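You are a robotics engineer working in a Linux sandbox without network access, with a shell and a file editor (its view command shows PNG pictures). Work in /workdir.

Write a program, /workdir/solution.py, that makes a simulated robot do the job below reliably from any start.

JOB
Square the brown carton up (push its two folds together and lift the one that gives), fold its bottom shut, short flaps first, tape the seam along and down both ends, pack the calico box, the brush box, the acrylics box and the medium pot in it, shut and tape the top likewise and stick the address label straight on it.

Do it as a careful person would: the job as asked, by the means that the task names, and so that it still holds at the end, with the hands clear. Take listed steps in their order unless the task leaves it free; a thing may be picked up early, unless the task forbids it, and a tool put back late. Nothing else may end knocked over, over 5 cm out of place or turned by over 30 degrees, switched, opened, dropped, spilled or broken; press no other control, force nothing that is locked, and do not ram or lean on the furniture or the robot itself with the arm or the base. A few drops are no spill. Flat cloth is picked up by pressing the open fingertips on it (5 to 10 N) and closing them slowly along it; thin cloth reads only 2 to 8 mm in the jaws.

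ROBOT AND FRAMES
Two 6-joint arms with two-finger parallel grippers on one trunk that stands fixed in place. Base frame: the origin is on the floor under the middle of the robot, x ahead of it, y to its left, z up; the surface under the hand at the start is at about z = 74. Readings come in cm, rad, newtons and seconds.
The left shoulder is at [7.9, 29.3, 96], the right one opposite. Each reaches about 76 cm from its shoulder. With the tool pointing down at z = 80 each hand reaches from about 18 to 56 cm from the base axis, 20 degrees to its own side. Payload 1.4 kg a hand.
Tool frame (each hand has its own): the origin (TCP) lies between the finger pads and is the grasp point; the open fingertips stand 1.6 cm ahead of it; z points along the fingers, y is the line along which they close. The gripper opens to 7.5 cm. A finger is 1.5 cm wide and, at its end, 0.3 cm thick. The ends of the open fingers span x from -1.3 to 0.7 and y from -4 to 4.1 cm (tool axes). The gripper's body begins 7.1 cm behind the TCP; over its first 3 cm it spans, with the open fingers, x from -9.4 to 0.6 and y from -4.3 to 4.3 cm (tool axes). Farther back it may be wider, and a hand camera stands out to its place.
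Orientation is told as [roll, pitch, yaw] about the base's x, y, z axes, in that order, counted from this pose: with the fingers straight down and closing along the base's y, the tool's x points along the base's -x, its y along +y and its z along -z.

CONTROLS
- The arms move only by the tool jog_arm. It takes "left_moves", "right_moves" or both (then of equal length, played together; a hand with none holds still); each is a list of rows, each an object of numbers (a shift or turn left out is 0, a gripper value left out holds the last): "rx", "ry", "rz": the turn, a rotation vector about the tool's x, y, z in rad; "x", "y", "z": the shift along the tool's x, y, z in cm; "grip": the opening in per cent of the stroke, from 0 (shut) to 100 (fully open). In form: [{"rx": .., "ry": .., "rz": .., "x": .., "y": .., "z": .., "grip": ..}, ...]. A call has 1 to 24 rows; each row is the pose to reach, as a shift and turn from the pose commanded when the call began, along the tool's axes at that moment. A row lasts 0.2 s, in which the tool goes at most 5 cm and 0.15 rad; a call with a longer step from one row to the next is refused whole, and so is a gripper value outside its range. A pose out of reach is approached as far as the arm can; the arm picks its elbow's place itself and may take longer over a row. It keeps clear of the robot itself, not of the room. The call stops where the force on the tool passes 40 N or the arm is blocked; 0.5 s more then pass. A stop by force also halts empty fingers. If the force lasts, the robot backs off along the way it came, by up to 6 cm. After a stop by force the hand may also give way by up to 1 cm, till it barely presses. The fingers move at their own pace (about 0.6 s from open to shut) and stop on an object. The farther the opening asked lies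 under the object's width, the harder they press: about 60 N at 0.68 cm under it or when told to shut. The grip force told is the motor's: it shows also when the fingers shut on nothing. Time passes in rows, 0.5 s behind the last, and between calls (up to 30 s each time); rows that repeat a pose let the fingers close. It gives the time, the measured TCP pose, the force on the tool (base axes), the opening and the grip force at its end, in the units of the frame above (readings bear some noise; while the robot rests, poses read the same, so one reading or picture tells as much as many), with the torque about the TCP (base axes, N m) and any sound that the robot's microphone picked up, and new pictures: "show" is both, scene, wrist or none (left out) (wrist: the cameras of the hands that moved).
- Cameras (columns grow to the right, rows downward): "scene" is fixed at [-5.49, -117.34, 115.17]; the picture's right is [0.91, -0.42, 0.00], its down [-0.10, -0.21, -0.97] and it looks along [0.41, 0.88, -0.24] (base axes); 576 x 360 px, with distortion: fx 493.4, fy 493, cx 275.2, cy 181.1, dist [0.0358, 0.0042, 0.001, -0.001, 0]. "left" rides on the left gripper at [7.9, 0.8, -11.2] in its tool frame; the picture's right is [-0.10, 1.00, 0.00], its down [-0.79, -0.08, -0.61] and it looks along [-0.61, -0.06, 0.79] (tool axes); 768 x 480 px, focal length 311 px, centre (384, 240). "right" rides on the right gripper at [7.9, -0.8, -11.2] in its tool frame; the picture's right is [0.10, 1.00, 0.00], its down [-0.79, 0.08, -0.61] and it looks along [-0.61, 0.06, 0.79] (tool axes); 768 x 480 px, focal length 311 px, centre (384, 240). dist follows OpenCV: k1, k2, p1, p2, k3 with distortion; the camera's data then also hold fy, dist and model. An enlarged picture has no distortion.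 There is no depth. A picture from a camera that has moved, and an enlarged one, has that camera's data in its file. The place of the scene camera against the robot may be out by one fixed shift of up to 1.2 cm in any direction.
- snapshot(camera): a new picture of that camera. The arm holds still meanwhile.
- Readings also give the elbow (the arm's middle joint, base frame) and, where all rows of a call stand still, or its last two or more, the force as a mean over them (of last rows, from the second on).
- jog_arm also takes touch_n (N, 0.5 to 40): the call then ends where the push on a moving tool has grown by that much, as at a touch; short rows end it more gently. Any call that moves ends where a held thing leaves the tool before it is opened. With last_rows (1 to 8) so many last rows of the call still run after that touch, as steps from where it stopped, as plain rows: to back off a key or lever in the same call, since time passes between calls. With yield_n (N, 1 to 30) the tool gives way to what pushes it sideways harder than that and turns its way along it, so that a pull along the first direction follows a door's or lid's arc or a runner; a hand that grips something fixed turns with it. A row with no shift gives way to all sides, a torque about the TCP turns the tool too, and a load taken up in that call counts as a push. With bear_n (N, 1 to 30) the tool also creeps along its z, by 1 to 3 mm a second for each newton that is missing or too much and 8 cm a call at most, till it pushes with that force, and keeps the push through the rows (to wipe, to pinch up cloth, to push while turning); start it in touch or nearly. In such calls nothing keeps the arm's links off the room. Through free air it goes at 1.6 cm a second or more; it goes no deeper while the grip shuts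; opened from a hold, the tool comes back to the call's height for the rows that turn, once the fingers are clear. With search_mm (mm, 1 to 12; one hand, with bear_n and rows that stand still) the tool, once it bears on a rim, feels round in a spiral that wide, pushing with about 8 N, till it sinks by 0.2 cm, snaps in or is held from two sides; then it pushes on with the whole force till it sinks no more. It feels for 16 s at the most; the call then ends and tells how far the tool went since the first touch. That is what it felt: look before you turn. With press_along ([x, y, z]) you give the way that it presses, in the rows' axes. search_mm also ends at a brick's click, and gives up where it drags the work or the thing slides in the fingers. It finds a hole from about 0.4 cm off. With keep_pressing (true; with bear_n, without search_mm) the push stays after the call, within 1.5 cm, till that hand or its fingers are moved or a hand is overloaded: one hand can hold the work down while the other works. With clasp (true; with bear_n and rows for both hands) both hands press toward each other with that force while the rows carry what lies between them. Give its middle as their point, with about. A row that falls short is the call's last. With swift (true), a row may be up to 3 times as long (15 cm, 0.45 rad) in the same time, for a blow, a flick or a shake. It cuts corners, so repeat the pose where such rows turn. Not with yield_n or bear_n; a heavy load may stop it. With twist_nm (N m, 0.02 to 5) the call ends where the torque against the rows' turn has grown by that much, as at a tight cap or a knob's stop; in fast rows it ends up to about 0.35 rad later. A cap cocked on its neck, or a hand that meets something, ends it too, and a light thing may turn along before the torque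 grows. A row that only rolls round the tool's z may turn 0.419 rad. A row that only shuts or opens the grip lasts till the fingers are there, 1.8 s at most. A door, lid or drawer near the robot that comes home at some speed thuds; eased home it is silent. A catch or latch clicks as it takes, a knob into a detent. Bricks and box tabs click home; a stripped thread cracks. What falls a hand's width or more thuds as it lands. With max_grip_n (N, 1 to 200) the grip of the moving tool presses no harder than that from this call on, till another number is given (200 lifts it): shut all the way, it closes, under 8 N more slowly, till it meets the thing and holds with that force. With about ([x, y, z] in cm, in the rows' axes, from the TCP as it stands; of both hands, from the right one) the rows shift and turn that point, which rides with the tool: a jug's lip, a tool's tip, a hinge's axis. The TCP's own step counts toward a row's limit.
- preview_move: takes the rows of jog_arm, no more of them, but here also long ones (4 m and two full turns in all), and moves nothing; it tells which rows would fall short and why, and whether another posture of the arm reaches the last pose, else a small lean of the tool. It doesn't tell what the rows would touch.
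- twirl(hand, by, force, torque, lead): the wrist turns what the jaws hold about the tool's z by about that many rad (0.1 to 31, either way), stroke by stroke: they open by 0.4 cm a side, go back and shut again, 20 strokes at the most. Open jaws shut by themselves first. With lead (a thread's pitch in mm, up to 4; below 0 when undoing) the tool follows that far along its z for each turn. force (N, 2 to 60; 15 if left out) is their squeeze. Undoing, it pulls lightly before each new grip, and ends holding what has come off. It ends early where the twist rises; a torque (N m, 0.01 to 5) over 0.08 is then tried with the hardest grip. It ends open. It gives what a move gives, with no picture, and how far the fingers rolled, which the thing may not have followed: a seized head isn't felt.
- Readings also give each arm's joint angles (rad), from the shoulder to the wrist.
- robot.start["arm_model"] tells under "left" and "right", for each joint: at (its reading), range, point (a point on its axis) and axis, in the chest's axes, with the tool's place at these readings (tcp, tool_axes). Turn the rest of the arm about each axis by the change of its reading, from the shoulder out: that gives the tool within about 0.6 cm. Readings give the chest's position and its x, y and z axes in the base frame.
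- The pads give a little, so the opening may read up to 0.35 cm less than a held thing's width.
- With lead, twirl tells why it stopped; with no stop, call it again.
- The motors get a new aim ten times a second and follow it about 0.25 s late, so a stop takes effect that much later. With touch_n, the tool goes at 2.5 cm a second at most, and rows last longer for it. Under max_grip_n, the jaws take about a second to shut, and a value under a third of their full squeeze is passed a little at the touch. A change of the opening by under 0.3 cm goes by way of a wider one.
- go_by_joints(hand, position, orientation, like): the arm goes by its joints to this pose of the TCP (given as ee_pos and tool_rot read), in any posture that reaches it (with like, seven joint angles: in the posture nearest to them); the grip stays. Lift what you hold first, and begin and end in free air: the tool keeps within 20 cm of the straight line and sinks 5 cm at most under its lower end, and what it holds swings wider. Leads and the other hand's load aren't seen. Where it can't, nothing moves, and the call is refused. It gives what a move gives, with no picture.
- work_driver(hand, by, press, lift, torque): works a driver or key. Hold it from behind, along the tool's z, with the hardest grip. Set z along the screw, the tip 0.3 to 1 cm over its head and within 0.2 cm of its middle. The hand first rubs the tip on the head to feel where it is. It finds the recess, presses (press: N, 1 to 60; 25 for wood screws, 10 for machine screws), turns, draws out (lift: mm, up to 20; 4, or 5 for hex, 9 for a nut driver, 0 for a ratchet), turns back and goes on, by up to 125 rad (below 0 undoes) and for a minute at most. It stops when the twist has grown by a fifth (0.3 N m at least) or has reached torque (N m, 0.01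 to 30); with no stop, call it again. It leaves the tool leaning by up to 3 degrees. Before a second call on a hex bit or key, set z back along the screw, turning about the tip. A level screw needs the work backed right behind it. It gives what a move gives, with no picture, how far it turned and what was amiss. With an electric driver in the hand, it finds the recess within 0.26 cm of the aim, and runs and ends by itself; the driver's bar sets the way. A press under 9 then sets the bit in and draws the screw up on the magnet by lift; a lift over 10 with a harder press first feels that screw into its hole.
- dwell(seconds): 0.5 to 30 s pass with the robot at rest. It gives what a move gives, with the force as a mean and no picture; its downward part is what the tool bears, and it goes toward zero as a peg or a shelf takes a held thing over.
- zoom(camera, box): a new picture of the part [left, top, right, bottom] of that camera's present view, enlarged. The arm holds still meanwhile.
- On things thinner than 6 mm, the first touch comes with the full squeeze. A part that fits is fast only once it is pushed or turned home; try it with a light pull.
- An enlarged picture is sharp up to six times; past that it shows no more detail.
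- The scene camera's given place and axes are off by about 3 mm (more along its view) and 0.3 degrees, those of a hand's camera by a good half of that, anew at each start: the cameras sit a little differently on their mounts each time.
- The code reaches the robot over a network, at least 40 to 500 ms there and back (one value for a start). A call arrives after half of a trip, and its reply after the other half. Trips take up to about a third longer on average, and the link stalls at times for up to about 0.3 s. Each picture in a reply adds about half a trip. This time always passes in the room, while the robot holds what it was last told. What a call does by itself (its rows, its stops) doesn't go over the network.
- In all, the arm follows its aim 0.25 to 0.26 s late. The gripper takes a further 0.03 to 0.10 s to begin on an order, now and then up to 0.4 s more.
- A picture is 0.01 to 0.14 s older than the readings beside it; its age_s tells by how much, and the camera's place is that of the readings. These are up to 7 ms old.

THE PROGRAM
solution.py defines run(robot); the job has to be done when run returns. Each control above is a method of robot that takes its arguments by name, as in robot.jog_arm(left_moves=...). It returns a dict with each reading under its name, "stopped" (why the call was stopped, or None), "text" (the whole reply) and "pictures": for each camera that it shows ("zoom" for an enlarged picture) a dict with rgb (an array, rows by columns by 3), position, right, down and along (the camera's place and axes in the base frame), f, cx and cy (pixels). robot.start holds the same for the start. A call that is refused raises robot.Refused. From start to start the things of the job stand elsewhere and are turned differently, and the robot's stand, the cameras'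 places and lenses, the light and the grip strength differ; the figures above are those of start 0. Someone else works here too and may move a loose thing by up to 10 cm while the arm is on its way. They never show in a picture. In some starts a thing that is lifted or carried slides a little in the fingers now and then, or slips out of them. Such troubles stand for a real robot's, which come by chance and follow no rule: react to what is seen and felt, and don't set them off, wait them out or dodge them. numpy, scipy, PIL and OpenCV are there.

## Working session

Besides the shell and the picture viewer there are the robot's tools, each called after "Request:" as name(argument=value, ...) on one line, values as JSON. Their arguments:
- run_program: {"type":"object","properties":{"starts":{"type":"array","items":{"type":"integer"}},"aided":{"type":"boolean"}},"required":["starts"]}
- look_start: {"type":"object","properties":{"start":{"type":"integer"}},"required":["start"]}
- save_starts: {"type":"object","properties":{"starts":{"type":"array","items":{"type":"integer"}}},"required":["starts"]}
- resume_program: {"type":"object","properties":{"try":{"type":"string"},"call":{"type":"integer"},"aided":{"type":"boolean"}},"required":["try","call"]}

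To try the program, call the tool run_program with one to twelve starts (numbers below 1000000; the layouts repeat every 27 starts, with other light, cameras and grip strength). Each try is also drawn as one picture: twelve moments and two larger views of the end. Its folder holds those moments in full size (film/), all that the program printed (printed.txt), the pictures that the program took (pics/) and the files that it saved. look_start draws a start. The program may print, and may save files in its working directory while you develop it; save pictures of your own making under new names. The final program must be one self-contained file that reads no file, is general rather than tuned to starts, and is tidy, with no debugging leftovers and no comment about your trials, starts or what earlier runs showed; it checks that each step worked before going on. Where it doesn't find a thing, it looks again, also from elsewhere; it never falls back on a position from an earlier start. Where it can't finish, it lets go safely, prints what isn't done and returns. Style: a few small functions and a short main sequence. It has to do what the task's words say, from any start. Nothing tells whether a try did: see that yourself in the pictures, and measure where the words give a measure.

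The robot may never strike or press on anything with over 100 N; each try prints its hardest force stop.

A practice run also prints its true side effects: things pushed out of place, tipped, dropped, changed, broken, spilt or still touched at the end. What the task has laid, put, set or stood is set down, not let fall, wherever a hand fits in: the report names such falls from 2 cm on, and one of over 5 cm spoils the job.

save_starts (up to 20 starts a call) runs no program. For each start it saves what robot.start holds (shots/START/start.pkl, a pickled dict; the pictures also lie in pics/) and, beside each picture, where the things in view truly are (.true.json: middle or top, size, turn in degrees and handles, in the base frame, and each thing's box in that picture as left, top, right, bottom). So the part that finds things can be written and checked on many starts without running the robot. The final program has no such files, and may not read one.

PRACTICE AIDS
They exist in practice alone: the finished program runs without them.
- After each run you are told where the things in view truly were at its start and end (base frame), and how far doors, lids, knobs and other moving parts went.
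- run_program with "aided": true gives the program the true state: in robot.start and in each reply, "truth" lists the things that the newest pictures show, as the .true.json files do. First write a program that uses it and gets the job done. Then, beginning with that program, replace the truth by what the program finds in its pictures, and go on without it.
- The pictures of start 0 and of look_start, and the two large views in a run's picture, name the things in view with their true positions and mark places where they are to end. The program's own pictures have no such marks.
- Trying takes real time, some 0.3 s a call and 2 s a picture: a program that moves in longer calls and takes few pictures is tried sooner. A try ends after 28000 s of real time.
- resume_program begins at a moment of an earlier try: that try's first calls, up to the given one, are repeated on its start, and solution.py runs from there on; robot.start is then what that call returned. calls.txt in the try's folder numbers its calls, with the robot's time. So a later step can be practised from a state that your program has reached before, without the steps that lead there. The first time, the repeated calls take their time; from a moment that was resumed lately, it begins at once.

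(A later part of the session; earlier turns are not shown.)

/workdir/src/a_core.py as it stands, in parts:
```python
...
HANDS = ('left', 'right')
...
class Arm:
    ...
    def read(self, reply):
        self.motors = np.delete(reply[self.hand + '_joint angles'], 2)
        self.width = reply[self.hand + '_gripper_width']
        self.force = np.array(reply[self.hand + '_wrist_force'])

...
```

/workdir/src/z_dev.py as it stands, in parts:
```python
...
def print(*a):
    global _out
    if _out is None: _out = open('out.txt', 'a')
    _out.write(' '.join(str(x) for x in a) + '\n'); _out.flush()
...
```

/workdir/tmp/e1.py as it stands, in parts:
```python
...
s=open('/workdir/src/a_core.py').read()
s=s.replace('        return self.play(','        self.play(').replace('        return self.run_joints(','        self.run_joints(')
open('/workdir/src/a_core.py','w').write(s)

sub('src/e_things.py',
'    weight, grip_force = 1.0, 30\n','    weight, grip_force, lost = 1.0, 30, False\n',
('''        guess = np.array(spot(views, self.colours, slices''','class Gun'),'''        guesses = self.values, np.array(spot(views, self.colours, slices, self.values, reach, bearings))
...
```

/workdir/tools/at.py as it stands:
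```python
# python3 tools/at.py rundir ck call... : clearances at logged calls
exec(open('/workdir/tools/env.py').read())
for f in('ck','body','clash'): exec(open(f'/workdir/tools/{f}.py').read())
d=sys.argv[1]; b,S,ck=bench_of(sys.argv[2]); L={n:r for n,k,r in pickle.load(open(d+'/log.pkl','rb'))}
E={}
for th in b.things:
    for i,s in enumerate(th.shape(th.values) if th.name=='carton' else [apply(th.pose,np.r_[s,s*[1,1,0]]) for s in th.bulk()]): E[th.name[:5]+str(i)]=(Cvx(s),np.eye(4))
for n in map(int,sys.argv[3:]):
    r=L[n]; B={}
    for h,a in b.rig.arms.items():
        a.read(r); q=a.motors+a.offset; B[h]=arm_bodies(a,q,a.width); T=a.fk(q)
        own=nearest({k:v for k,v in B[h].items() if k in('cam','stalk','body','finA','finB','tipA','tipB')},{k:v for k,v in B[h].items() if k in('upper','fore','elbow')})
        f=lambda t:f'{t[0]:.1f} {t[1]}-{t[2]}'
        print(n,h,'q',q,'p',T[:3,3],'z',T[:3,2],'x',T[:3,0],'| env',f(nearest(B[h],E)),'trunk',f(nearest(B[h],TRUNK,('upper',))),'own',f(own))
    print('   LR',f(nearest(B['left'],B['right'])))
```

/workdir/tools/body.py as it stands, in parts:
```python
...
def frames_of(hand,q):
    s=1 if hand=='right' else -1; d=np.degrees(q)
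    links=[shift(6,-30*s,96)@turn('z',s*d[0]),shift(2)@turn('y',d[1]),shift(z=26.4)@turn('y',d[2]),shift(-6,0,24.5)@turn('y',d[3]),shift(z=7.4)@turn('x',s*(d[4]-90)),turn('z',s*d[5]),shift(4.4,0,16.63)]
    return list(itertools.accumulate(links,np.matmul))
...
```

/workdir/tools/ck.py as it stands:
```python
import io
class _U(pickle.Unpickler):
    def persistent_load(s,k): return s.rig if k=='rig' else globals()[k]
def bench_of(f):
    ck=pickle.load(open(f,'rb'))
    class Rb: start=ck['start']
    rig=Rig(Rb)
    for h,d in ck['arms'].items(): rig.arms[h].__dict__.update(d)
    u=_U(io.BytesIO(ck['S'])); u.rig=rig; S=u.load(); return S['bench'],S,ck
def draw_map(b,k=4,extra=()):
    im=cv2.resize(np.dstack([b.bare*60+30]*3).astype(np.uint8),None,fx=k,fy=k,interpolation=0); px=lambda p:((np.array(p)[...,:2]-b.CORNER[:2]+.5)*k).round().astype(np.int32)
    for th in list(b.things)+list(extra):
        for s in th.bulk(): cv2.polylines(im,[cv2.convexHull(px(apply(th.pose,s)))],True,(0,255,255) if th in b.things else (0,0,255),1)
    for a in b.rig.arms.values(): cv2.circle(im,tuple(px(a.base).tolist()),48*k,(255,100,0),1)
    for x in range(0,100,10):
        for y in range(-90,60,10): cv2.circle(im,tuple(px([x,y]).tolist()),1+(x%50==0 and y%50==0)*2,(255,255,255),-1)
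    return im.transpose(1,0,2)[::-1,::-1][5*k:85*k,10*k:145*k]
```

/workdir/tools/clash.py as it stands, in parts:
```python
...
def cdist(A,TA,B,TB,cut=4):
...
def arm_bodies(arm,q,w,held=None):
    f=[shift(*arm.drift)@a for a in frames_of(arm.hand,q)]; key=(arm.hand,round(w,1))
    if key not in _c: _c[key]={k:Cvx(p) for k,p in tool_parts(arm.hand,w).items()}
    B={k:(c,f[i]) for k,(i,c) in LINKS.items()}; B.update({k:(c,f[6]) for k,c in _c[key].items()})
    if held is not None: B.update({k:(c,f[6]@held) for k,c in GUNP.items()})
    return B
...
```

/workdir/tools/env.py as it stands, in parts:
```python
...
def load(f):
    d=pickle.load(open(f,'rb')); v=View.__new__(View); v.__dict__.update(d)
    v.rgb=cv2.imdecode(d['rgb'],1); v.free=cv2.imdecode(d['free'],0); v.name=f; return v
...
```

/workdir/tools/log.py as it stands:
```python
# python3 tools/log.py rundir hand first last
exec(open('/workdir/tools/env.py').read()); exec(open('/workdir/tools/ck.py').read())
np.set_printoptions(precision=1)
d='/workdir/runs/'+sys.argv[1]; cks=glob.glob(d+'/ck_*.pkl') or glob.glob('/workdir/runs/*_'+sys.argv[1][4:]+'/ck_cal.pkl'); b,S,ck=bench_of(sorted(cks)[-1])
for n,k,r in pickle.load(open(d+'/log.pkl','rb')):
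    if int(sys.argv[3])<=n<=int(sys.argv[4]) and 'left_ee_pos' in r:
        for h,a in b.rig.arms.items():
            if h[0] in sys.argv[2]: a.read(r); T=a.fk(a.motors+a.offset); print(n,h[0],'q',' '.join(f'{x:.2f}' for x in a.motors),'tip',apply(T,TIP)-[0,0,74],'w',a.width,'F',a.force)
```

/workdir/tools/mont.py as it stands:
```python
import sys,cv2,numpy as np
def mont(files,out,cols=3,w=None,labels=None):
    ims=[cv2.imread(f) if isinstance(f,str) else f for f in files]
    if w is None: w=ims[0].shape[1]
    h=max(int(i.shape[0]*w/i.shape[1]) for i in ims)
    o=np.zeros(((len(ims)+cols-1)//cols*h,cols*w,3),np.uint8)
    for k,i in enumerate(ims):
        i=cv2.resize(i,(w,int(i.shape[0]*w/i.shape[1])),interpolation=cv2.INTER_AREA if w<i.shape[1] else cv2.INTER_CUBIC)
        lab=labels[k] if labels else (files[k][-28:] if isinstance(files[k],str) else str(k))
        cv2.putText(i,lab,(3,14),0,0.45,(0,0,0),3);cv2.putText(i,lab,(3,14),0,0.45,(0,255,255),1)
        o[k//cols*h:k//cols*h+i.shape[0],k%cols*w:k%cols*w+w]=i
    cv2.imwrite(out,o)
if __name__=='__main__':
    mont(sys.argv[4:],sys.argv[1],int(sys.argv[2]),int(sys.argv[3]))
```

```bash
cd /workdir && ./lg stand1
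```

```text
## runs/092_start1
== stand1 at call 103, 269 s
[107] far l d-.2,.6,.1 F1,-0,-1 r d.4,-.6,-.4 F-0,0,-3 | C-.1,0 y1 W89 F 120 0 1 1
[110] back l d-.9,-.4,-1.0 F1,0,-0 r d1.7,.2,.5 F-2,-1,-0 | C-.9,.5 y-0 W87 F 64 -0 6 1
[111] near l d.1,.2,.3 F3,-0,-6 r d1.5,.2,.6 F-2,-0,0 | C.8,1.3 y3 W88 F 64 ? 99 0
[113] both l d.4,.1,.3 F1,-0,-6 r d-1.3,.3,-.4 F1,-0,-2 | C1.9,1.1 y1 W87 F 90 -0 99 0
[114] shut l d.3,.3,.2 F-1,-0,-4 | C1.9,1.1 y1 W87 F 91 -0 100 0
[115] roll l d.1,-.4,.7 F-2,1,-4 | C2.2,.8 y-2 W88 F 91 -0 91 49
[116] pinch 0.29 l d-.1,-.1,.0 F-1,0,-4 | C2.1,.6 y-2 W88 F 91 -0 91 61
[117] unroll l d.2,.0,-.1 F-2,1,0 | C2.0,.4 y-1 W89 F 89 -0 86 26
[119] regrip l d-.2,-.6,-1.1 F-3,2,2 | C.8,1.8 y-10 W91 F 93 -0 76 10
[121] 77 l d-.4,-1.9,2.7 F0,2,-5 r d-1.1,.3,-.8 F1,-1,-1 | C2.7,1.6 y-4 t91  W92 F 88 -0 76 23
[124] open l d0,.2,-.4 F9,-2,-4 | C3.5,1.8 y-4 W92 F 88 -0 77 22
[125] off l d-.1,.1,.7 F-16,4,3 | C3.5,1.7 y-4 
[126] free | C3.5,1.3 y-5 W92 F 88 -0 76 22
[128] fc  s0.88 49.6,-16.6,-47.3,92.8 89,-0,88,25 err .2,-.5,-.1,.4 92 F 88 -0 76 22
[131] pinch 0.29 l d.2,.1,-.2 F0,1,-2 | C-.4,.0 y1 W92 F 88 -2 76 22
[135] dragged l d-.1,0,.1 F-4,1,2 | C-1.0,.1 y-0 t89  W92 F 88 0 76 22
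[139] fc  s0.88 45.3,-14.7,-42.1,92.7 88,0,89,24 err .3,-.5,-.2,.3 92 F 88 1 76 22
Mishap: the right flap does not stay over the short ones.
   at [139] close_carton>fold_long_flaps
[147] fc  s0.81 45.1,-14.7,-42.2,92.7 87,-0,75,29 err .1,-.6,-.3,.3 92 F 88 1 76 22
[153] back l d-.1,.0,-.1 F2,0,-3 r d-.4,-.6,-.9 F-0,-0,2 | C-1.2,.4 y-1 W92 F 88 1 76 22
[154] near l d-.3,.3,-.3 F-1,0,-3 r d-.5,-.4,-.9 F0,-1,3 | C-1.1,.2 y-0 W92 F 88 0 102 25
[156] both l d-.2,.2,-.3 F-2,1,-3 r d-.7,-.5,-.1 F1,1,-4 | C-1.0,.1 y-0 W92 F 98 0 102 25
[157] shut l d-.2,-.1,-.7 F-7,2,0 | C-.8,-.2 y2 W91 F 99 0 106 14
[158] roll l d-.6,-1.2,1.1 F2,0,-6 | C-.9,.1 y1 W92 F 102 0 87 50
[159] pinch 0.29 l d-.6,-.8,.5 F3,-1,-6 | C-.9,.1 y1 W92 F 105 0 88 62
[160] unroll l d-.1,-.3,.2 F7,-1,-7 | C-.7,.1 y2 W92 F 100 0 84 30
[162] regrip l d-.2,.1,-.6 F4,-0,-2 | C-.7,.1 y2 W92 F 101 0 81 30
[164] 77 l d-.3,-.5,.4 F3,-1,-5 r d-.1,0,-.4 F0,0,-3 | C-.6,.5 y-1 W92 F 101 -1 88 76
[166] open l d-.3,.2,-.4 F11,-3,-5 | C-.6,.4 y-0 W92 F 102 -1 83 37
[167] off l d.1,-.2,.7 F-16,5,4 | t90  
[168] free | C-.6,.4 y-0 W92 F 88 -1 83 37
[171] fc  s0.93 45.2,-14.5,-43.5,91.8 88,-1,84,36 err .2,-.4,-.9,-.3 92 F 88 -1 83 37
[174] pinch 0.29 l d.1,.2,-.7 F5,0,-3 | C-.4,.3 y0 W92 F 88 -2 83 37
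[177] first l d.1,.4,-.7 F2,0,-7 r d-.4,-.7,-.1 F0,1,-9 | C-.3,.5 y1 W92 F 90 -2 90 90
[178] 77 l d-.1,1.1,.3 F-4,-2,-2 r d-.4,-1.0,-.1 F0,1,-9 | C-.4,.2 y1 W92 F 90 74 90 90
[180] open l d0,.5,-.8 F-12,-2,3 | C-.4,.3 y1 W92 F 90 37 90 90
[181] off l d.1,1.1,.2 F-6,-1,-0 | C-.4,.3 y1 
[183] fc  s0.86 45.4,-14.7,-42.9,92.4 82,36,90,91 err .3,-.8,-.8,0 92 F 90 37 90 90
   tip 4.8,-3.3,.3
[185] 90 l d.2,.7,.5 F-2,-1,-14 r d-.4,-.8,0 F0,1,-9 | C-.7,.4 y1 W92 F 90 89 90 90
[188] fc  s0.75 45.0,-14.5,-42.1,91.9 93,91,93,91 err 0,-.4,0,-.5 92 F 90 89 90 90
   tip 1.3,-1.8,.5
== fold1 at call 188, 494 s
   [225] !! stopped in row 12 (left hand): blocked (hand on something outside)
[225] brace l d.2,-.7,.4 F-1,1,2 | C-.3,.4 y-0 
[246] fc  s0.83 45.4,-14.4,-43.1,92.0 95,90,97,92 err .3,-.4,-1.0,-.3 92 F 90 90 90 90
tape 51,49,47,49,49,48,52,52,52,52,51,53,9,7,9,36,39,40
== bottom at call 252, 630 s
[256] clasp l d-.3,.5,0 F9,-1,0 r d.4,-1.0,-.6 F-8,-0,0 | C-.4,.2 y-2 
[258] down l d-.7,-.3,.0 F10,-1,1 r d.1,-.5,.9 F-5,2,-2 | C-.8,.4 y-1 t180  W92
[262] fc  s0.92 45.3,-14.2,-43.0,87.2  err -.2,0,.0,-5.0 
[267] clasp l d-.3,-.1,.0 F9,1,-0 r d.4,-.5,-.8 F-7,-1,-0 | C-.2,.0 y-1 t180  
[269] down l d-.9,-.8,.1 F9,0,0 r d.1,-.2,.5 F-5,0,-1 | C-.9,.2 y1 W92 F -0 ? 1 ?
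[273] fc  s0.90 45.5,-14.3,-41.4,87.9 1,1,1,2 err .2,0,.4,-4.3 92 F -0 1 1 1
== over at call 273, 690 s
style cal 0.0,2.5,-10.0,0.0 [29.4 12.  29. ]
[286] fc  s0.82 45.0,-14.4,-41.6,88.6 1,1,3,4 err -.4,-.1,.2,-3.6 92 F -0 1 1 1
inhand cal -10 2.7,.1,-.2 tilt 3
[289] in r d-.2,.3,.5 F-0,-1,-6 | C-.5,.2 y-3 t89  W92 F -0 ? ? 0
   [291] !! the right forearm leant on something, up to 4 N
[292] out | C-.6,-.5 y-3 W92 F -0 -1 -1 0
style bru 0.0,2.5,-10.0,0.0 [35.   5.3 13.8]
[304] fc  s0.85 43.8,-14.6,-45.0,88.5 2,-1,1,3 err -.4,-.2,.0,-3.7 92 F -0 -1 -1 0
inhand bru -10 2.6,.2,.7 tilt 2
[307] in r d-.3,0,.7 F1,0,-5 | C.2,.5 y-0 W92 F -0 ? ? 0
[310] out | C.1,.1 y-0 W92 F -0 -1 -2 -0
style acr 0.0,2.8,-20.0,12.0 [26.5 20.2 42.6]
   [320] !! stopped in row 4 (right hand): the force on the tool passed its limit at 40 N
Mishap: stopped in row 4 (right hand): the force on the tool passed its limit at 40 N (the readings are from after the stop); the commanded 
   at [320] pack_goods>pack>take>move
[329] fc  s0.92 43.5,-15.0,-45.0,88.1 3,-2,-0,3  92 F -0 -1 -2 -0
style acr 0.0,2.8,-20.0,12.0 [26.9 19.9 41.4]
[342] fc  s0.79 44.2,-15.4,-45.9,87.4 -2,-0,-0,1 err .3,-.7,-.7,-4.8 92 F -0 -1 -2 -0
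inhand acr -20 2.8,.2,-.4 tilt 4
[345] in r d.1,.2,.7 F0,0,-2 | C-.8,.3 y0 W92 F -0 -1 ? ?
[348] out | t90  W92 F -0 -1 -1 -0
[364] find medium  s0.67 35.3,2.4,29.9  err .3,-.5,-.1 
style med 140.0,-0.0,10.0,12.0 [35.3  2.4 29.9]
[376] fc  s0.76 44.4,-15.3,-46.1,87.5 -3,0,-1,0 err .4,-.8,-.6,-4.7 92 F -0 -1 -1 -0
inhand med 10 -.1,0,1.3 tilt 4
[378] in r d-.4,-.6,.6 F0,1,-2 | t90  W92 F ? -1 -1 -0
[381] out | C-.8,.3 y1 W92 F -0 -1 -1 -0
[384] fc  s0.90 43.7,-14.8,-46.2,88.1 2,-1,1,3 err -.3,-.3,-.7,-4.1 92 F -0 -1 -1 -0
== pack at call 384, 922 s
== stand3 at call 386, 926 s
[390] far l d.0,-.8,.1 F-1,1,0 r d.2,.0,-.3 F-0,1,-5 | C.2,.5 y2 W92 F 113 -1 -1 ?
[393] back l d-.2,-.7,-.1 F2,0,-2 r d.2,-.6,-.5 F-0,1,1 | C-.2,.6 y2 W92 F 61 ? 2 -0
[394] near l d-.2,-.2,-.1 F3,0,-6 r d.2,-.5,-.6 F-0,0,1 | C-.1,.6 y2 W92 F 61 ? 98 0
[396] both l d-.2,0,-.2 F3,-0,-6 r d-.6,-.6,-.8 F1,0,-2 | C-.1,.6 y2 W92 F 100 -1 98 0
[397] shut l d-.4,.4,-.7 F-1,-0,-3 | C-.1,.6 y2 W92 F 100 -1 107 1
[398] roll l d-.5,-.9,.5 F-0,1,-2 | C-.2,.8 y0 W92 F 103 -1 91 48
[399] pinch 0.29 l d-.5,-.5,-.1 F1,0,-3 | C-.1,.9 y1 W92 F 105 -1 91 60
[400] unroll l d-.1,0,-.3 F-0,0,-0 | C-.1,.8 y1 W92 F 102 -1 88 26
[402] regrip l d-.4,-.1,-.8 F0,0,0 | C-.1,.9 y0 
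[404] 77 l d-.2,-.5,.2 F3,-0,-3 r d-.2,-.5,-1.1 F0,-0,-1 | C.1,.9 y0 W92 F 103 -1 89 75
[406] open l d-.2,.0,-.3 F-1,0,0 | C.1,.9 y0 W92 F 103 -1 88 38
[407] off l d.2,-.4,1.1 F-3,1,-0 | t90  W92 F 104 -1 88 38
[408] free | C.1,.9 y0 W92 F 82 -1 88 36
[410] fc  s0.92 44.1,-14.6,-46.8,87.7 86,0,85,38 err -.3,-.4,-.7,-4.5 92 F 82 -1 88 36
[413] pinch 0.29 l d0,.2,-.1 F-2,-0,1 | t90  W92 F 82 1 88 36
[416] first l d-.1,.2,-.2 F-3,-1,-3 r d.0,-.2,-.3 F-0,-0,-8 | C-.1,.5 y1 W92 F 90 0 90 90
   [417] !! left hand out of reach: row 16 (row 16: meet the robot's body; short by 0.4 cm and 0.07 rad)
   [419] !! left hand out of reach: row 1 (row 1: meet the robot's body; short by 1.3 cm and 0.07 rad)
   [421] !! left hand out of reach: row 1 (row 1: meet the robot's body; short by 1.6 cm and 0.07 rad)
   [422] !! the left forearm leant on something, up to 4 N
   [423] !! left hand out of reach: row 1 (row 1: meet the robot's body; short by 1.3 cm and 0.052 rad)
   [424] !! the left forearm leant on something, up to 5 N
[424] 77 l d-.2,.6,.3 F2,1,-1 r d-.1,-.1,-.3 F-0,-0,-8 | C-.1,.5 y1 W92 F 90 74 90 90
[426] open l d-.2,.5,-.2 F-2,-1,0 | C-.1,.5 y1 W92 F 90 40 90 90
[427] off l d.3,.9,1.2 F0,-1,-2 | t90  
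[429] fc  s0.91 44.6,-15.0,-46.7,87.5 78,39,90,90  92 F 90 40 90 90
   tip 4.9,-2.8,.0
[431] 90 l d.6,.5,.4 F-1,-1,-10 r d-.1,-.2,-.3 F-0,-0,-8 | t90  W92 F 90 88 90 90
[434] fc  s0.79 44.2,-14.6,-46.0,88.1 92,91,96,89  92 F 90 88 90 90
   tip 1.8,-1.8,.4
== fold3 at call 434, 1044 s
[475] brace l d-.2,-.6,-.1 F-0,1,-10 | t90  
[496] fc  s0.92 44.3,-14.5,-46.8,87.5 92,89,100,90 err -.1,-.3,-.9,-4.7 92 F 90 90 90 90
tape 51,49,47,46,44,45,49,49,50,50,52,53,15,12,14,28,27,30
== top at call 501, 1182 s
[507] pinch 0.0 l d-.5,.5,.5 F-1,-1,-2 | t90  W92 F ? 90 90 90
[526] fc  s0.77 44.2,-14.1,-45.7,87.5 92,89,104,91 err -.2,.1,.0,-4.7 92 F 90 90 90 90
[526] find stuck   s0.92 47.2,-11.0,-47.0  err -.3,.2,.0 
label -.1,4.4 -1.3
== label at call 526, 1242 s
== back at call 542, 1275 s
== end at call 543, 1280 s
end 543 calls 1280 s real 1094 cpu 81
## runs/092_start10
== stand1 at call 109, 323 s
[113] far l d.1,0,-.2 F-2,0,1 r d-.3,-.4,-.7 F1,-1,-2 | C.2,-.5 y-0 W90 F 116 0 1 0
[116] back l d-.1,-.2,-.5 F-1,0,1 r d0,0,-.5 F0,-0,1 | C.0,-.1 y-1 W87 F 62 0 2 0
[117] near l d.0,.0,-.1 F2,-0,-6 r d.8,.3,-.5 F-1,-1,2 | C.4,0 y-1 W92 F 62 -0 99 -0
[119] both l d.1,.0,-.1 F2,-0,-5 r d-.4,-.4,.2 F0,0,-4 | C.4,0 y-1 W92 F 89 -0 100 -0
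[120] shut l d-.1,.4,-.6 F-1,-0,-3 | C.4,0 y-1 W92 F 89 -0 107 -0
[121] roll l d-.3,-.6,.5 F-2,2,-3 | C.4,.6 y-3 W92 F 89 -0 94 47
[122] pinch 0.28 l d-.4,-.4,-.1 F-0,1,-3 | C.3,.5 y-3 W92 F 91 -0 90 60
[123] unroll l d.2,-.3,0 F-5,2,2 | C.5,.3 y-1 W92 F 91 -0 84 26
[125] regrip l d-1.1,-.9,-2.5 F0,1,2 | C-1.5,2.2 y-6 W92 F 91 -0 81 16
[127] 77 l d-.2,.0,.4 F-3,0,1 r d.4,2.6,1.9 F-0,-2,-6 | C-.4,4.2 y-2 t92  W92 F 93 -0 88 57
[129] open l d-.3,-.3,-.4 F-1,1,1 | C-.9,1.7 y2 W89 F 83 -0 86 29
[130] off l d.1,-.8,.6 F-3,2,-0 | C-.9,1.7 y2 
[131] free | C-.9,1.7 y2 W89 F 83 -0 85 29
[133] fc  s0.92 46.3,-12.4,-41.4,89.6 85,1,88,32 err 0,-.2,0,.2 89 F 83 -0 85 29
[136] pinch 0.28 l d.1,-.4,-.3 F-1,0,1 | C-.2,-.3 y-0 W89 F 83 1 85 28
[138] dragged l d.0,.1,.0 F0,-0,-0 | C-.2,.0 y1 W89 F 83 0 85 28
[142] fc  s0.93 45.6,-14.8,-40.8,89.5 84,1,88,30 err .1,0,.0,.1 89 F 83 0 85 28
Mishap: the right flap does not stay over the short ones.
   at [142] close_carton>fold_long_flaps
[150] fc  s0.86 45.5,-14.9,-40.7,89.4 85,1,88,31 err 0,-.2,.2,0 89 F 83 0 85 28
[155] back l d.1,-.4,0 F-1,1,1 r d.1,.0,-.3 F-0,-0,1 | C-.2,.2 y-0 
[156] near l d-.4,.2,-1.1 F-0,-0,-3 r d-.1,.3,-.4 F0,-1,2 | C-.2,.2 y-0 W89 F 83 0 112 28
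[158] both l d-.4,.2,-1.1 F-0,-0,-3 r d-.7,-.5,-.9 F1,0,-2 | C-.2,.2 y-0 W89 F 99 0 112 28
[159] shut l d-.3,.5,-1.0 F-0,-0,-3 | C-.1,.1 y1 W87 F 99 0 109 11
[160] roll l d-.5,-1.2,.7 F0,2,-4 | C0,.2 y0 W88 F 100 0 89 49
[161] pinch 0.28 l d-.5,-.7,.1 F1,0,-4 | C-.1,.2 y0 W87 F 100 0 89 61
[162] unroll l d0,-.4,0 F0,1,-0 | C.1,.1 y1 W88 F 101 0 88 28
[164] regrip l d-.2,0,-.3 F1,-0,0 | C.1,.3 y0 W88 F 101 0 87 27
[166] 77 l d-.1,-.2,.3 F-1,1,-2 r d-.2,-.5,-1.0 F0,0,-2 | C.0,.4 y-0 W89 F 100 0 89 76
[168] open l d-.1,-.1,-.3 F-1,0,0 | C.1,.2 y0 W89 F 100 0 87 39
[169] off l d.3,-.5,.5 F-7,2,2 | C.1,.2 y0 
[170] free | C.5,.5 y1 W89 F 84 0 87 38
[172] fc  s0.89 46.2,-14.9,-39.8,89.0 87,1,88,40 err 0,-.1,0,.2 89 F 84 0 87 38
[175] pinch 0.28 l d.1,-.1,-.2 F-3,0,1 | C-.1,-.2 y0 W89 F 84 2 87 37
[178] first l d.1,.1,-.1 F-4,0,-3 r d-.2,.1,-.4 F0,-0,-7 | C-.1,.2 y0 W89 F 90 2 90 90
[179] 77 l d.1,.1,.2 F-1,-0,-2 r d-.2,-.1,-.4 F0,0,-7 | C-.1,0 y1 W88 F 90 77 90 90
[181] open l d-.1,.1,-.3 F-1,-0,0 | C-.1,0 y1 W88 F 90 39 90 90
[182] off l d.2,.8,1.1 F1,-1,-2 | C-.1,0 y1 
[184] fc  s0.83 46.3,-15.8,-38.8,88.8 91,36,91,92 err .2,-.9,.2,.5 88 F 90 39 90 90
   tip 4.6,-2.2,-.1
[186] 90 l d.0,.1,.3 F0,-0,-9 r d-.1,-.1,-.5 F0,0,-7 | C-.7,.6 y-0 W88 F 90 88 90 90
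[189] fc  s0.72 46.0,-15.0,-38.9,87.6 94,90,95,90 err 0,0,.2,-.6 88 F 90 88 90 90
   tip 1.5,-2.7,.4
== fold1 at call 189, 574 s
[199] find tape g  s0.67 57.8,-48.8,43.2  err -.3,-.2,1.2 
[227] brace l d-.2,-.6,-.1 F-1,1,-11 | C0,.0 y-0 
[247] fc  s0.81 46.8,-15.8,-37.7,87.3 97,92,100,93 err .1,-.2,-.7,-.9 88 F 90 90 90 90
tape 50,49,51,52,53,53,54,55,53,55,56,60,16,15,15,52,50,49
== bottom at call 253, 735 s
[257] clasp l d.1,0,.4 F6,-0,-0 r d.2,-.4,-.4 F-7,0,0 | C.0,.2 y1 W88 F 90 90 90 90
[259] down l d.2,-.5,1.6 F10,-1,-3 r d.4,-.6,1.3 F-7,2,-2 | C.2,-1.0 y2 t166  W88
[263] fc  s0.94 44.1,-16.6,-40.0,91.4   
   [264] !! left hand out of reach: row 24 (row 24: meet the robot's body; short by 2.4 cm and 0.0 rad)
   [267] !! left hand out of reach: row 1 (row 1: meet the robot's body; short by 3.8 cm and 0.017 rad)
   [270] !! left hand out of reach: row 1 (row 1: meet the robot's body; short by 1.9 cm and 0.017 rad)
   [273] !! left hand out of reach: row 1 (row 1: meet the robot's body; short by 1.0 cm and 0.0 rad)
   [276] !! left hand out of reach: row 1 (row 1: meet the robot's body; short by 2.2 cm and 0.017 rad)
   [279] !! left hand out of reach: row 2 (row 2: meet the robot's body; short by 1.1 cm and 0.017 rad)
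Mishap: out of reach, approached as far as the arm can: row 2 (row 2: the arm would meet the robot's body; short by 1.1 cm and 0.017 rad).
   at [281] stand_carton>lift_carton>travel>swing
   [283] !! left hand out of reach: row 5 (row 5: meet the robot's body; short by 1.4 cm and 0.017 rad)
   [286] !! left hand out of reach: row 1 (row 1: meet the robot's body; short by 2.4 cm and 0.017 rad)
   [289] !! left hand out of reach: row 1 (row 1: meet the robot's body; short by 3.1 cm and 0.017 rad)
   [292] !! left hand out of reach: row 1 (row 1: meet the robot's body; short by 3.7 cm and 0.017 rad)
   [295] !! left hand out of reach: row 1 (row 1: meet the robot's body; short by 4.1 cm and 0.017 rad)
   [298] !! left hand out of reach: row 1 (row 1: meet the robot's body; short by 2.4 cm and 0.017 rad)
   [301] !! left hand out of reach: row 1 (row 1: meet the robot's body; short by 2.3 cm and 0.017 rad)
   [304] !! left hand out of reach: row 1 (row 1: meet the robot's body; short by 4.7 cm and 0.017 rad)
   [307] !! left hand out of reach: row 1 (row 1: meet the robot's body; short by 3.2 cm and 0.0 rad)
   [310] !! left hand out of reach: row 1 (row 1: meet the robot's body; short by 3.2 cm and 0.0 rad)
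   [313] !! left hand out of reach: row 1 (row 1: meet the robot's body; short by 3.1 cm and 0.0 rad)
EXC Refused('row 1 steps farther than a row can; nothing moved') experiment:1935 > steps:1933 > persevere:1729 > locate:958 > look_at:948 > 
end 316 calls 829 s real 675 cpu 55
```

```bash
cd /workdir && cat tools/clash.py | cut -c1-250; d=runs/092_start1; python3 tools/at.py $d $d/ck_stand1.pkl 109 110 166 | grep -v '^ *LR' | cut -c1-220;  python3 tools/at.py $d $d/ck_stand3.pkl 417 424 | grep left | cut -c1-220; python3 tools/at.py $d $d/ck_over.pkl 316 318 319 320 | grep -v left| cut -c1-220; d=runs/092_start10; python3 tools/at.py $d $d/ck_bottom.pkl 262 264 267 270 283 292| grep left | cut -c1-220
```

```text
from scipy.spatial import ConvexHull
class Cvx:
    def __init__(s,P,step=1.2):
        P=np.array(P,float); h=ConvexHull(P); s.eq=np.unique(h.equations.round(4),axis=0); pts=[P[h.vertices]]
        E={}
        for f,e in zip(h.simplices,h.equations):
            for a,b in((0,1),(1,2),(0,2)): E.setdefault(tuple(sorted((f[a],f[b]))),[]).append(e)
        for (a,b),e in E.items():
            if len(e)==2 and abs(e[0][:3]@e[1][:3])>0.999: continue
            n=int(np.linalg.norm(P[a]-P[b])/step); pts.append(np.linspace(P[a],P[b],n+2)[1:-1])
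        s.pts=np.concatenate(pts); s.c=P.mean(0); s.r=np.linalg.norm(P-s.c,axis=1).max(); s.P=P
def cdist(A,TA,B,TB,cut=4):
    D=inv(TB)@TA
    d=np.linalg.norm(apply(D,A.c)-B.c)-A.r-B.r
    if d>cut: return d
    d=min((apply(D,A.pts)@B.eq[:,:3].T+B.eq[:,3]).max(1).min(),(apply(inv(D),B.pts)@A.eq[:,:3].T+A.eq[:,3]).max(1).min())
    if 0<d<cut+1:
        a,b=apply(D,A.P)-B.c,B.P-B.c; M=np.r_[np.c_[a.T,-b.T],[np.r_[np.ones(len(a)),np.zeros(len(b))]*1e3],[np.r_[np.zeros(len(a)),np.ones(len(b))]*1e3]]
        d=nnls(M,np.array([0,0,0,1e3,1e3]),maxiter=500)[1]
    return d
from scipy.optimize import nnls
_c={}
LINKS=dict(upper=(1,corners((-3.2,-4,-3),(3.2,4,29.5))),fore=(2,corners((-8.6,-2.8,2),(-3.4,2.8,22))),elbow=(2,corners((-8.6,-4,-3),(3,4,6))),j4=(3,cyl(1,(0,0,0),3.1,-3.6,3.6)),j5=(3,cyl(0,(0,0,7.4),3.1,-9,-3)),br=(3,corners((-7,-3.5,-1),(0,3.5,5))))
LINKS={k:(i,Cvx(p)) for k,(i,p) in LINKS.items()}
GUNP={k:Cvx(p) for k,p in dict(ghandle=corners((-15.35,-2.8,1),(-3.4,-.6,4.8)),groll=cyl(2,(3.7,1,0),5.3,0,5.8),groller=cyl(2,(14.15,-5.05,0),1.2,0.2,5.3),gplate=np.array([[x,y,z] for x,y in((-3.8,2.8),(-3.8,-2.4),(14,-5.4),(12.5,-2.3)) for z in(0,.3
def arm_bodies(arm,q,w,held=None):
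    f=[shift(*arm.drift)@a for a in frames_of(arm.hand,q)]; key=(arm.hand,round(w,1))
    if key not in _c: _c[key]={k:Cvx(p) for k,p in tool_parts(arm.hand,w).items()}
    B={k:(c,f[i]) for k,(i,c) in LINKS.items()}; B.update({k:(c,f[6]) for k,c in _c[key].items()})
    if held is not None: B.update({k:(c,f[6]@held) for k,c in GUNP.items()})
    return B
TRUNK={'trunk':(Cvx(cyl(2,(0,0,0),6,60,135)),np.eye(4)),'beam':(Cvx(corners((-4,-36,80),(11,36,90))),np.eye(4))}
def nearest(A,B,skip=()):
    return min(((cdist(*a,*b),ka,kb) for ka,a in A.items() if ka not in skip for kb,b in B.items()),default=(99,'',''))
def lowest(A,skip=()): return min((apply(T,c.P)[:,2].min()-74,k,'table') for k,(c,T) in A.items() if k not in skip)
_W={}
def carton_bodies(K,up=(0,0),down=(0,0)):
    # K: centre of the walls, x along the length, z toward 'up' flaps; (short,long) angles
    B={}
    for n,a,half,wid in(('far',0,11.35,7.5),('lft',90,7.85,11),('near',180,11.35,7.5),('rgt',270,7.85,11)):
        if wid not in _W: _W[wid]=Cvx(corners((-.35,-wid,-4.8),(0,wid,4.8))),Cvx(corners((-.35,-wid+.3,0),(0,wid-.3,7.3)))
        T=K@turn('z',a)@shift(half); B['w'+n]=(_W[wid][0],T)
        B['u'+n]=(_W[wid][1],T@shift(z=4.8)@turn('y',-up[wid>8])); B['d'+n]=(_W[wid][1],T@turn('x',180)@shift(z=4.8)@turn('y',-down[wid>8]))
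    return B
def truth_bodies(T):
    return {k:(Cvx(corners(-np.array(t['size'])/2-1e-2,np.array(t['size'])/2)),shift(*t['centre'])@turn('z',t['yaw'])) for k,t in T.items() if k in('calico box','brush box','acrylics box','medium pot','label feeder','address label')}
109 left q [ 1.05  0.16  2.11 -0.15  1.74  0.13] p [ 29.99 -10.09  95.73] z [ 0.56 -0.65 -0.5 ] x [-0.35  0.37 -0.86] | env 1.4 tipA-carto7 trunk 6.3 cam-beam own 10.3 body-fore
109 right q [-0.03  1.01  0.58  1.34  1.42  0.55] p [ 53.8  -26.35  91.94] z [ 0.21  0.15 -0.97] x [-0.84  0.54 -0.1 ] | env 1.0 finA-carto1 trunk 5.0 fore-trunk own 4.4 body-fore
110 left q [ 1.05  0.2   2.03 -0.09  1.76  0.14] p [ 30.66 -10.72  95.79] z [ 0.57 -0.63 -0.53] x [-0.37  0.37 -0.85] | env 0.6 tipA-carto7 trunk 6.9 cam-beam own 10.3 body-fore
110 right q [-0.01  0.87  0.85  1.15  1.44  0.6 ] p [ 53.62 -25.8   91.78] z [ 0.27  0.12 -0.96] x [-0.81  0.57 -0.15] | env 0.2 finA-carto1 trunk 4.0 fore-trunk own 5.3 cam-fore
166 left q [ 0.86  0.36  2.28 -0.89  1.52  0.73] p [ 35.55 -11.29  95.19] z [ 0.61 -0.77 -0.18] x [-0.61 -0.31 -0.73] | env -0.2 tipB-carto7 trunk 7.0 cam-beam own 7.8 body-fore
166 right q [0.18 0.99 0.61 1.4  1.55 1.02] p [ 51.59 -16.63  91.93] z [ 0.13  0.05 -0.99] x [-0.67  0.74 -0.05] | env -0.6 finA-carto1 trunk 4.9 fore-beam own 5.6 cam-fore
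417 left q [ 1.03  0.89  2.25 -1.48  2.04 -1.23] p [39.55 -6.25 85.75] z [ 0.84 -0.53 -0.07] x [ 0.49  0.82 -0.29] | env -0.1 finB-carto7 trunk 3.9 j4-beam own 5.5 finA-fore
424 left q [ 1.03  0.9   2.25 -1.5   2.04 -1.26] p [39.67 -6.1  85.74] z [ 0.85 -0.53 -0.07] x [ 0.49  0.83 -0.27] | env -0.1 finB-carto7 trunk 3.9 j4-beam own 5.3 finA-fore
262 left q [-0.29 -0.51  1.84  1.21  1.59 -0.  ] p [ 27.54  36.62 108.46] z [ 0.53  0.18 -0.83] x [-0.79 -0.24 -0.56] | env 22.6 upper-calic0 trunk 4.5 body-trunk own 4.1 cam-fore
264 left q [ 1.34  0.55  2.03 -0.18  2.52 -0.19] p [30.3  -7.26 86.1 ] z [ 0.88 -0.2  -0.43] x [-0.08  0.83 -0.55] | env 4.3 body-carto9 trunk 4.2 elbow-trunk own 7.9 body-fore
267 left q [ 1.34  0.55  2.03 -0.19  2.52 -0.19] p [30.36 -7.34 86.15] z [ 0.88 -0.2  -0.43] x [-0.08  0.83 -0.55] | env 4.3 body-carto9 trunk 4.2 elbow-trunk own 7.8 body-fore
270 left q [ 1.34  0.55  2.03 -0.2   2.52 -0.19] p [30.4  -7.5  86.24] z [ 0.88 -0.2  -0.42] x [-0.08  0.82 -0.56] | env 4.2 body-carto9 trunk 4.2 elbow-trunk own 7.8 body-fore
283 left q [ 1.34  0.65  2.04 -0.3   2.52 -0.18] p [30.47 -7.45 82.69] z [ 0.88 -0.2  -0.43] x [-0.09  0.82 -0.56] | env 4.1 finA-carto3 trunk 1.6 motor-beam own 7.7 body-fore
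292 left q [ 1.34  0.65  2.04 -0.3   2.52 -0.18] p [30.4  -7.51 82.69] z [ 0.88 -0.2  -0.43] x [-0.09  0.82 -0.56] | env 4.1 finA-carto3 trunk 1.5 motor-beam own 7.7 body-foreTraceback (most recent call last):
  File "/workdir/tools/at.py", line 11, in <module>
    a.read(r); q=a.motors+a.offset; B[h]=arm_bodies(a,q,a.width); T=a.fk(q)
    ~~~~~~^^^
  File "/workdir/src/a_core.py", line 139, in read
    self.motors = np.delete(reply[self.hand + '_joint angles'], 2)
                            ~~~~~^^^^^^^^^^^^^^^^^^^^^^^^^^^^^
KeyError: 'left_joint angles'
```

View /workdir/tmp/a.png

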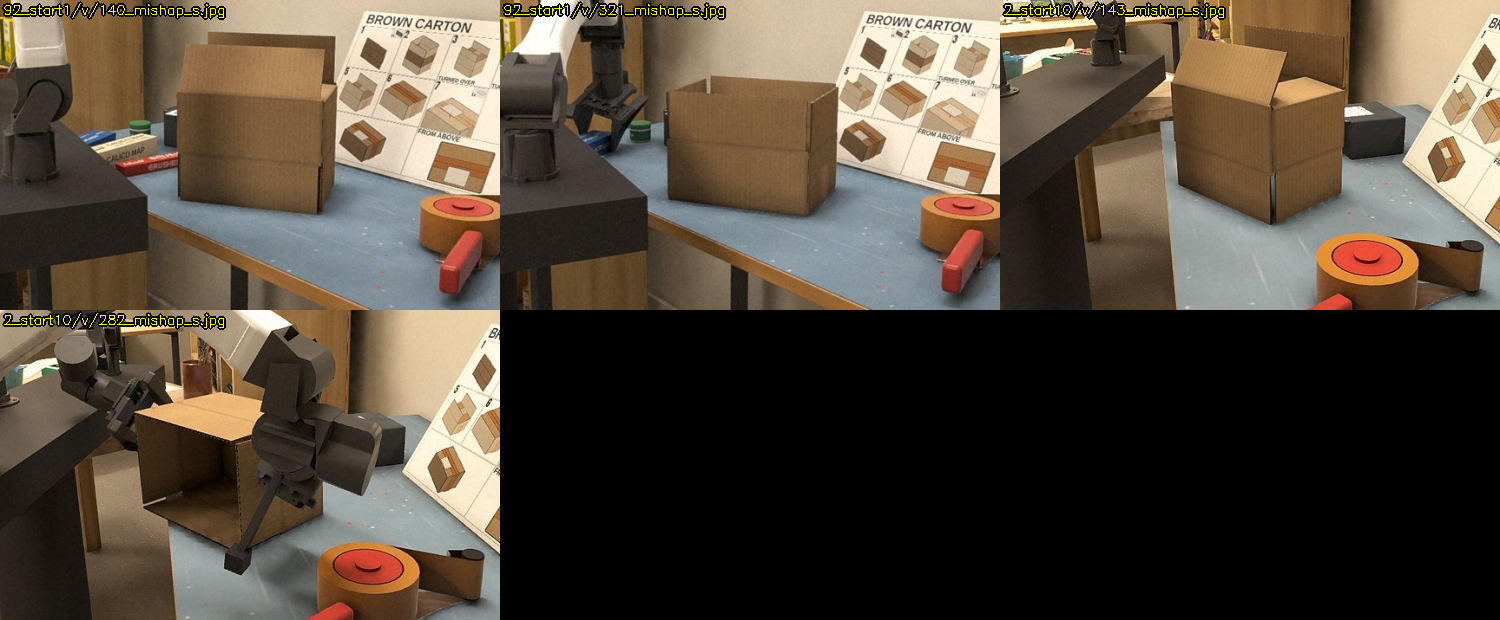

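```bash
cd /workdir && cat > tmp/t.py <<'EOF'
exec(open('/workdir/tools/env.py').read())
for f in('ck','body','clash'): exec(open(f'/workdir/tools/{f}.py').read())
class A:
    drift=np.zeros(3)
    def __init__(s,h): s.hand=h
best={}; ref=[]
for d in sorted(glob.glob('runs/0[6-9]*')):
    if not os.path.exists(d+'/log.pkl') or not os.path.exists(d+'/out.txt'): continue
    txt=open(d+'/out.txt').read(); bad={(int(m[1]),m[2]) for m in re.finditer(r"\[(\d+)\] !!.*?(left|right) hand out of reach.*robot's body",txt)}
    first=min([n for n,h in bad],default=1e9); seen=0
    for n,k,r in pickle.load(open(d+'/log.pkl','rb')):
        if 'left_joint angles' not in r: continue
        for h in HANDS:
            q=np.delete(r[h+'_joint angles'],2); f=frames_of(h,q)
            if min(f[3][0,3],f[5][0,3],f[6][0,3]-6)>27 and (n,h) not in bad: continue
            B=arm_bodies(A(h),q,3)
            D={(p,t):cdist(*B[p],*TRUNK[t],8) for p in B if p not in('upper','tipA','tipB') for t in TRUNK}
            if (n,h) in bad:
                if not seen: print(d[5:],n,h,q,[(k,round(v,1)) for k,v in sorted(D.items(),key=lambda x:x[1])[:3]])
                seen=1
            elif n<first or n>first+60:
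                for k,v in D.items():
                    if v<best.get(k,(7,))[0]: best[k]=(round(v,1),d[5:],n,h[0])
for k,v in sorted(best.items()): print(k,v)
EOF
timeout 550 python3 tmp/t.py | sed 's/np.float64//g' | cut -c1-200; d=runs/092_start1;  python3 tools/at.py $d $d/ck_over.pkl 318 319 320 | grep -v left| cut -c1-220; python3 tools/log.py 092_start1 r 318 320;  python3 tools/log.py 092_start1 r 337 340
```

```text
075_start0 288 left [ 1.19  0.24  2.26 -0.33  2.02  0.28] [(('cam', 'beam'), 4.6), (('stalk', 'beam'), 5.8), (('j4', 'trunk'), 7.4)]
076_start10 76 left [ 1.38  0.77  1.7   0.01  2.21 -0.4 ] [(('elbow', 'trunk'), 1.6), (('motor', 'beam'), 2.1), (('fore', 'trunk'), 2.8)]
092_start1 417 left [ 1.02  0.88  2.25 -1.44  2.01 -1.2 ] [(('j4', 'beam'), 5.3), (('fore', 'beam'), 6.3), (('br', 'beam'), 6.5)]
092_start10 264 left [ 1.34  0.54  2.03 -0.21  2.55 -0.15] [(('elbow', 'trunk'), 3.1), (('j4', 'trunk'), 3.7), (('fore', 'trunk'), 4.1)]
('body', 'beam') (2.0, '076_start10', 139, 'l')
('body', 'trunk') (2.5, '090_start10', 157, 'l')
('br', 'beam') (2.7, '082_start10', 244, 'l')
('br', 'trunk') ((-0.5), '090_start10', 157, 'l')
('cam', 'beam') (3.1, '083_start10', 128, 'l')
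('elbow', 'trunk') ((-0.6), '082_start10', 325, 'l')
('finB', 'beam') (3.9, '076_start10', 139, 'l')
('finB', 'trunk') (5.1, '090_start10', 157, 'l')
('fore', 'beam') (6.3, '092_start10', 67, 'l')
('fore', 'trunk') (0.6, '082_start10', 325, 'l')
('j4', 'beam') (1.5, '082_start10', 244, 'l')
('j4', 'trunk') (0.1, '090_start10', 157, 'l')
('j5', 'beam') (3.7, '076_start10', 137, 'l')
('j5', 'trunk') ((-0.0), '090_start10', 157, 'l')
('motor', 'beam') (1.4, '076_start10', 137, 'l')
('motor', 'trunk') ((-0.4), '090_start10', 157, 'l')
('stalk', 'beam') (4.8, '083_start10', 128, 'l')
318 right q [1.04 1.09 0.96 0.71 1.49 0.4 ] p [29.   19.3  79.09] z [ 0.13  0.36 -0.92] x [-0.77 -0.55 -0.32] | env 0.6 tipA-acryl0 trunk 6.2 cam-beam own 6.2 stalk-fore
   LR 5.9 upper-fore
319 right q [1.05 1.08 0.95 0.71 1.49 0.4 ] p [28.07 20.08 79.39] z [ 0.12  0.38 -0.92] x [-0.76 -0.56 -0.33] | env 1.0 tipB-acryl0 trunk 5.6 cam-beam own 6.2 stalk-fore
   LR 5.3 upper-fore
320 right q [1.06 1.2  0.82 0.71 1.49 0.4 ] p [28.74 21.71 77.2 ] z [ 0.13  0.39 -0.91] x [-0.75 -0.56 -0.34] | env 0.3 tipB-acryl0 trunk 5.9 cam-beam own 6.2 stalk-fore
   LR 4.7 upper-fore
318 r q 1.04 1.08 0.97 0.81 1.48 0.43 tip [29.4 20.   3.7] w 6.78 F [1.3 0.9 0.2]
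319 r q 1.06 1.08 0.96 0.81 1.47 0.43 tip [28.5 20.9  4. ] w 6.78 F [-1.1 -2.4  0. ]
320 r q 1.06 1.19 0.83 0.81 1.48 0.43 tip [29.2 22.5  1.8] w 6.78 F [0.2 1.1 1.4]
337 r q 1.07 1.09 0.95 0.82 1.49 0.40 tip [28.5 20.8  3.7] w 6.78 F [ 2.1  2.3 -0.1]
338 r q 1.07 1.21 0.80 0.84 1.50 0.41 tip [29.2 22.4  1.6] w 6.78 F [-3.1 -5.4  4.3]
339 r q 1.07 1.23 0.77 0.85 1.50 0.41 tip [29.3 22.6  1.6] w 5.47 F [-2.1 -4.3  3.3]
340 r q 0.32 0.61 1.13 1.36 1.87 1.13 tip [ 46.3 -18.   19.8] w 5.28 F [3.  0.1 0.1]
```

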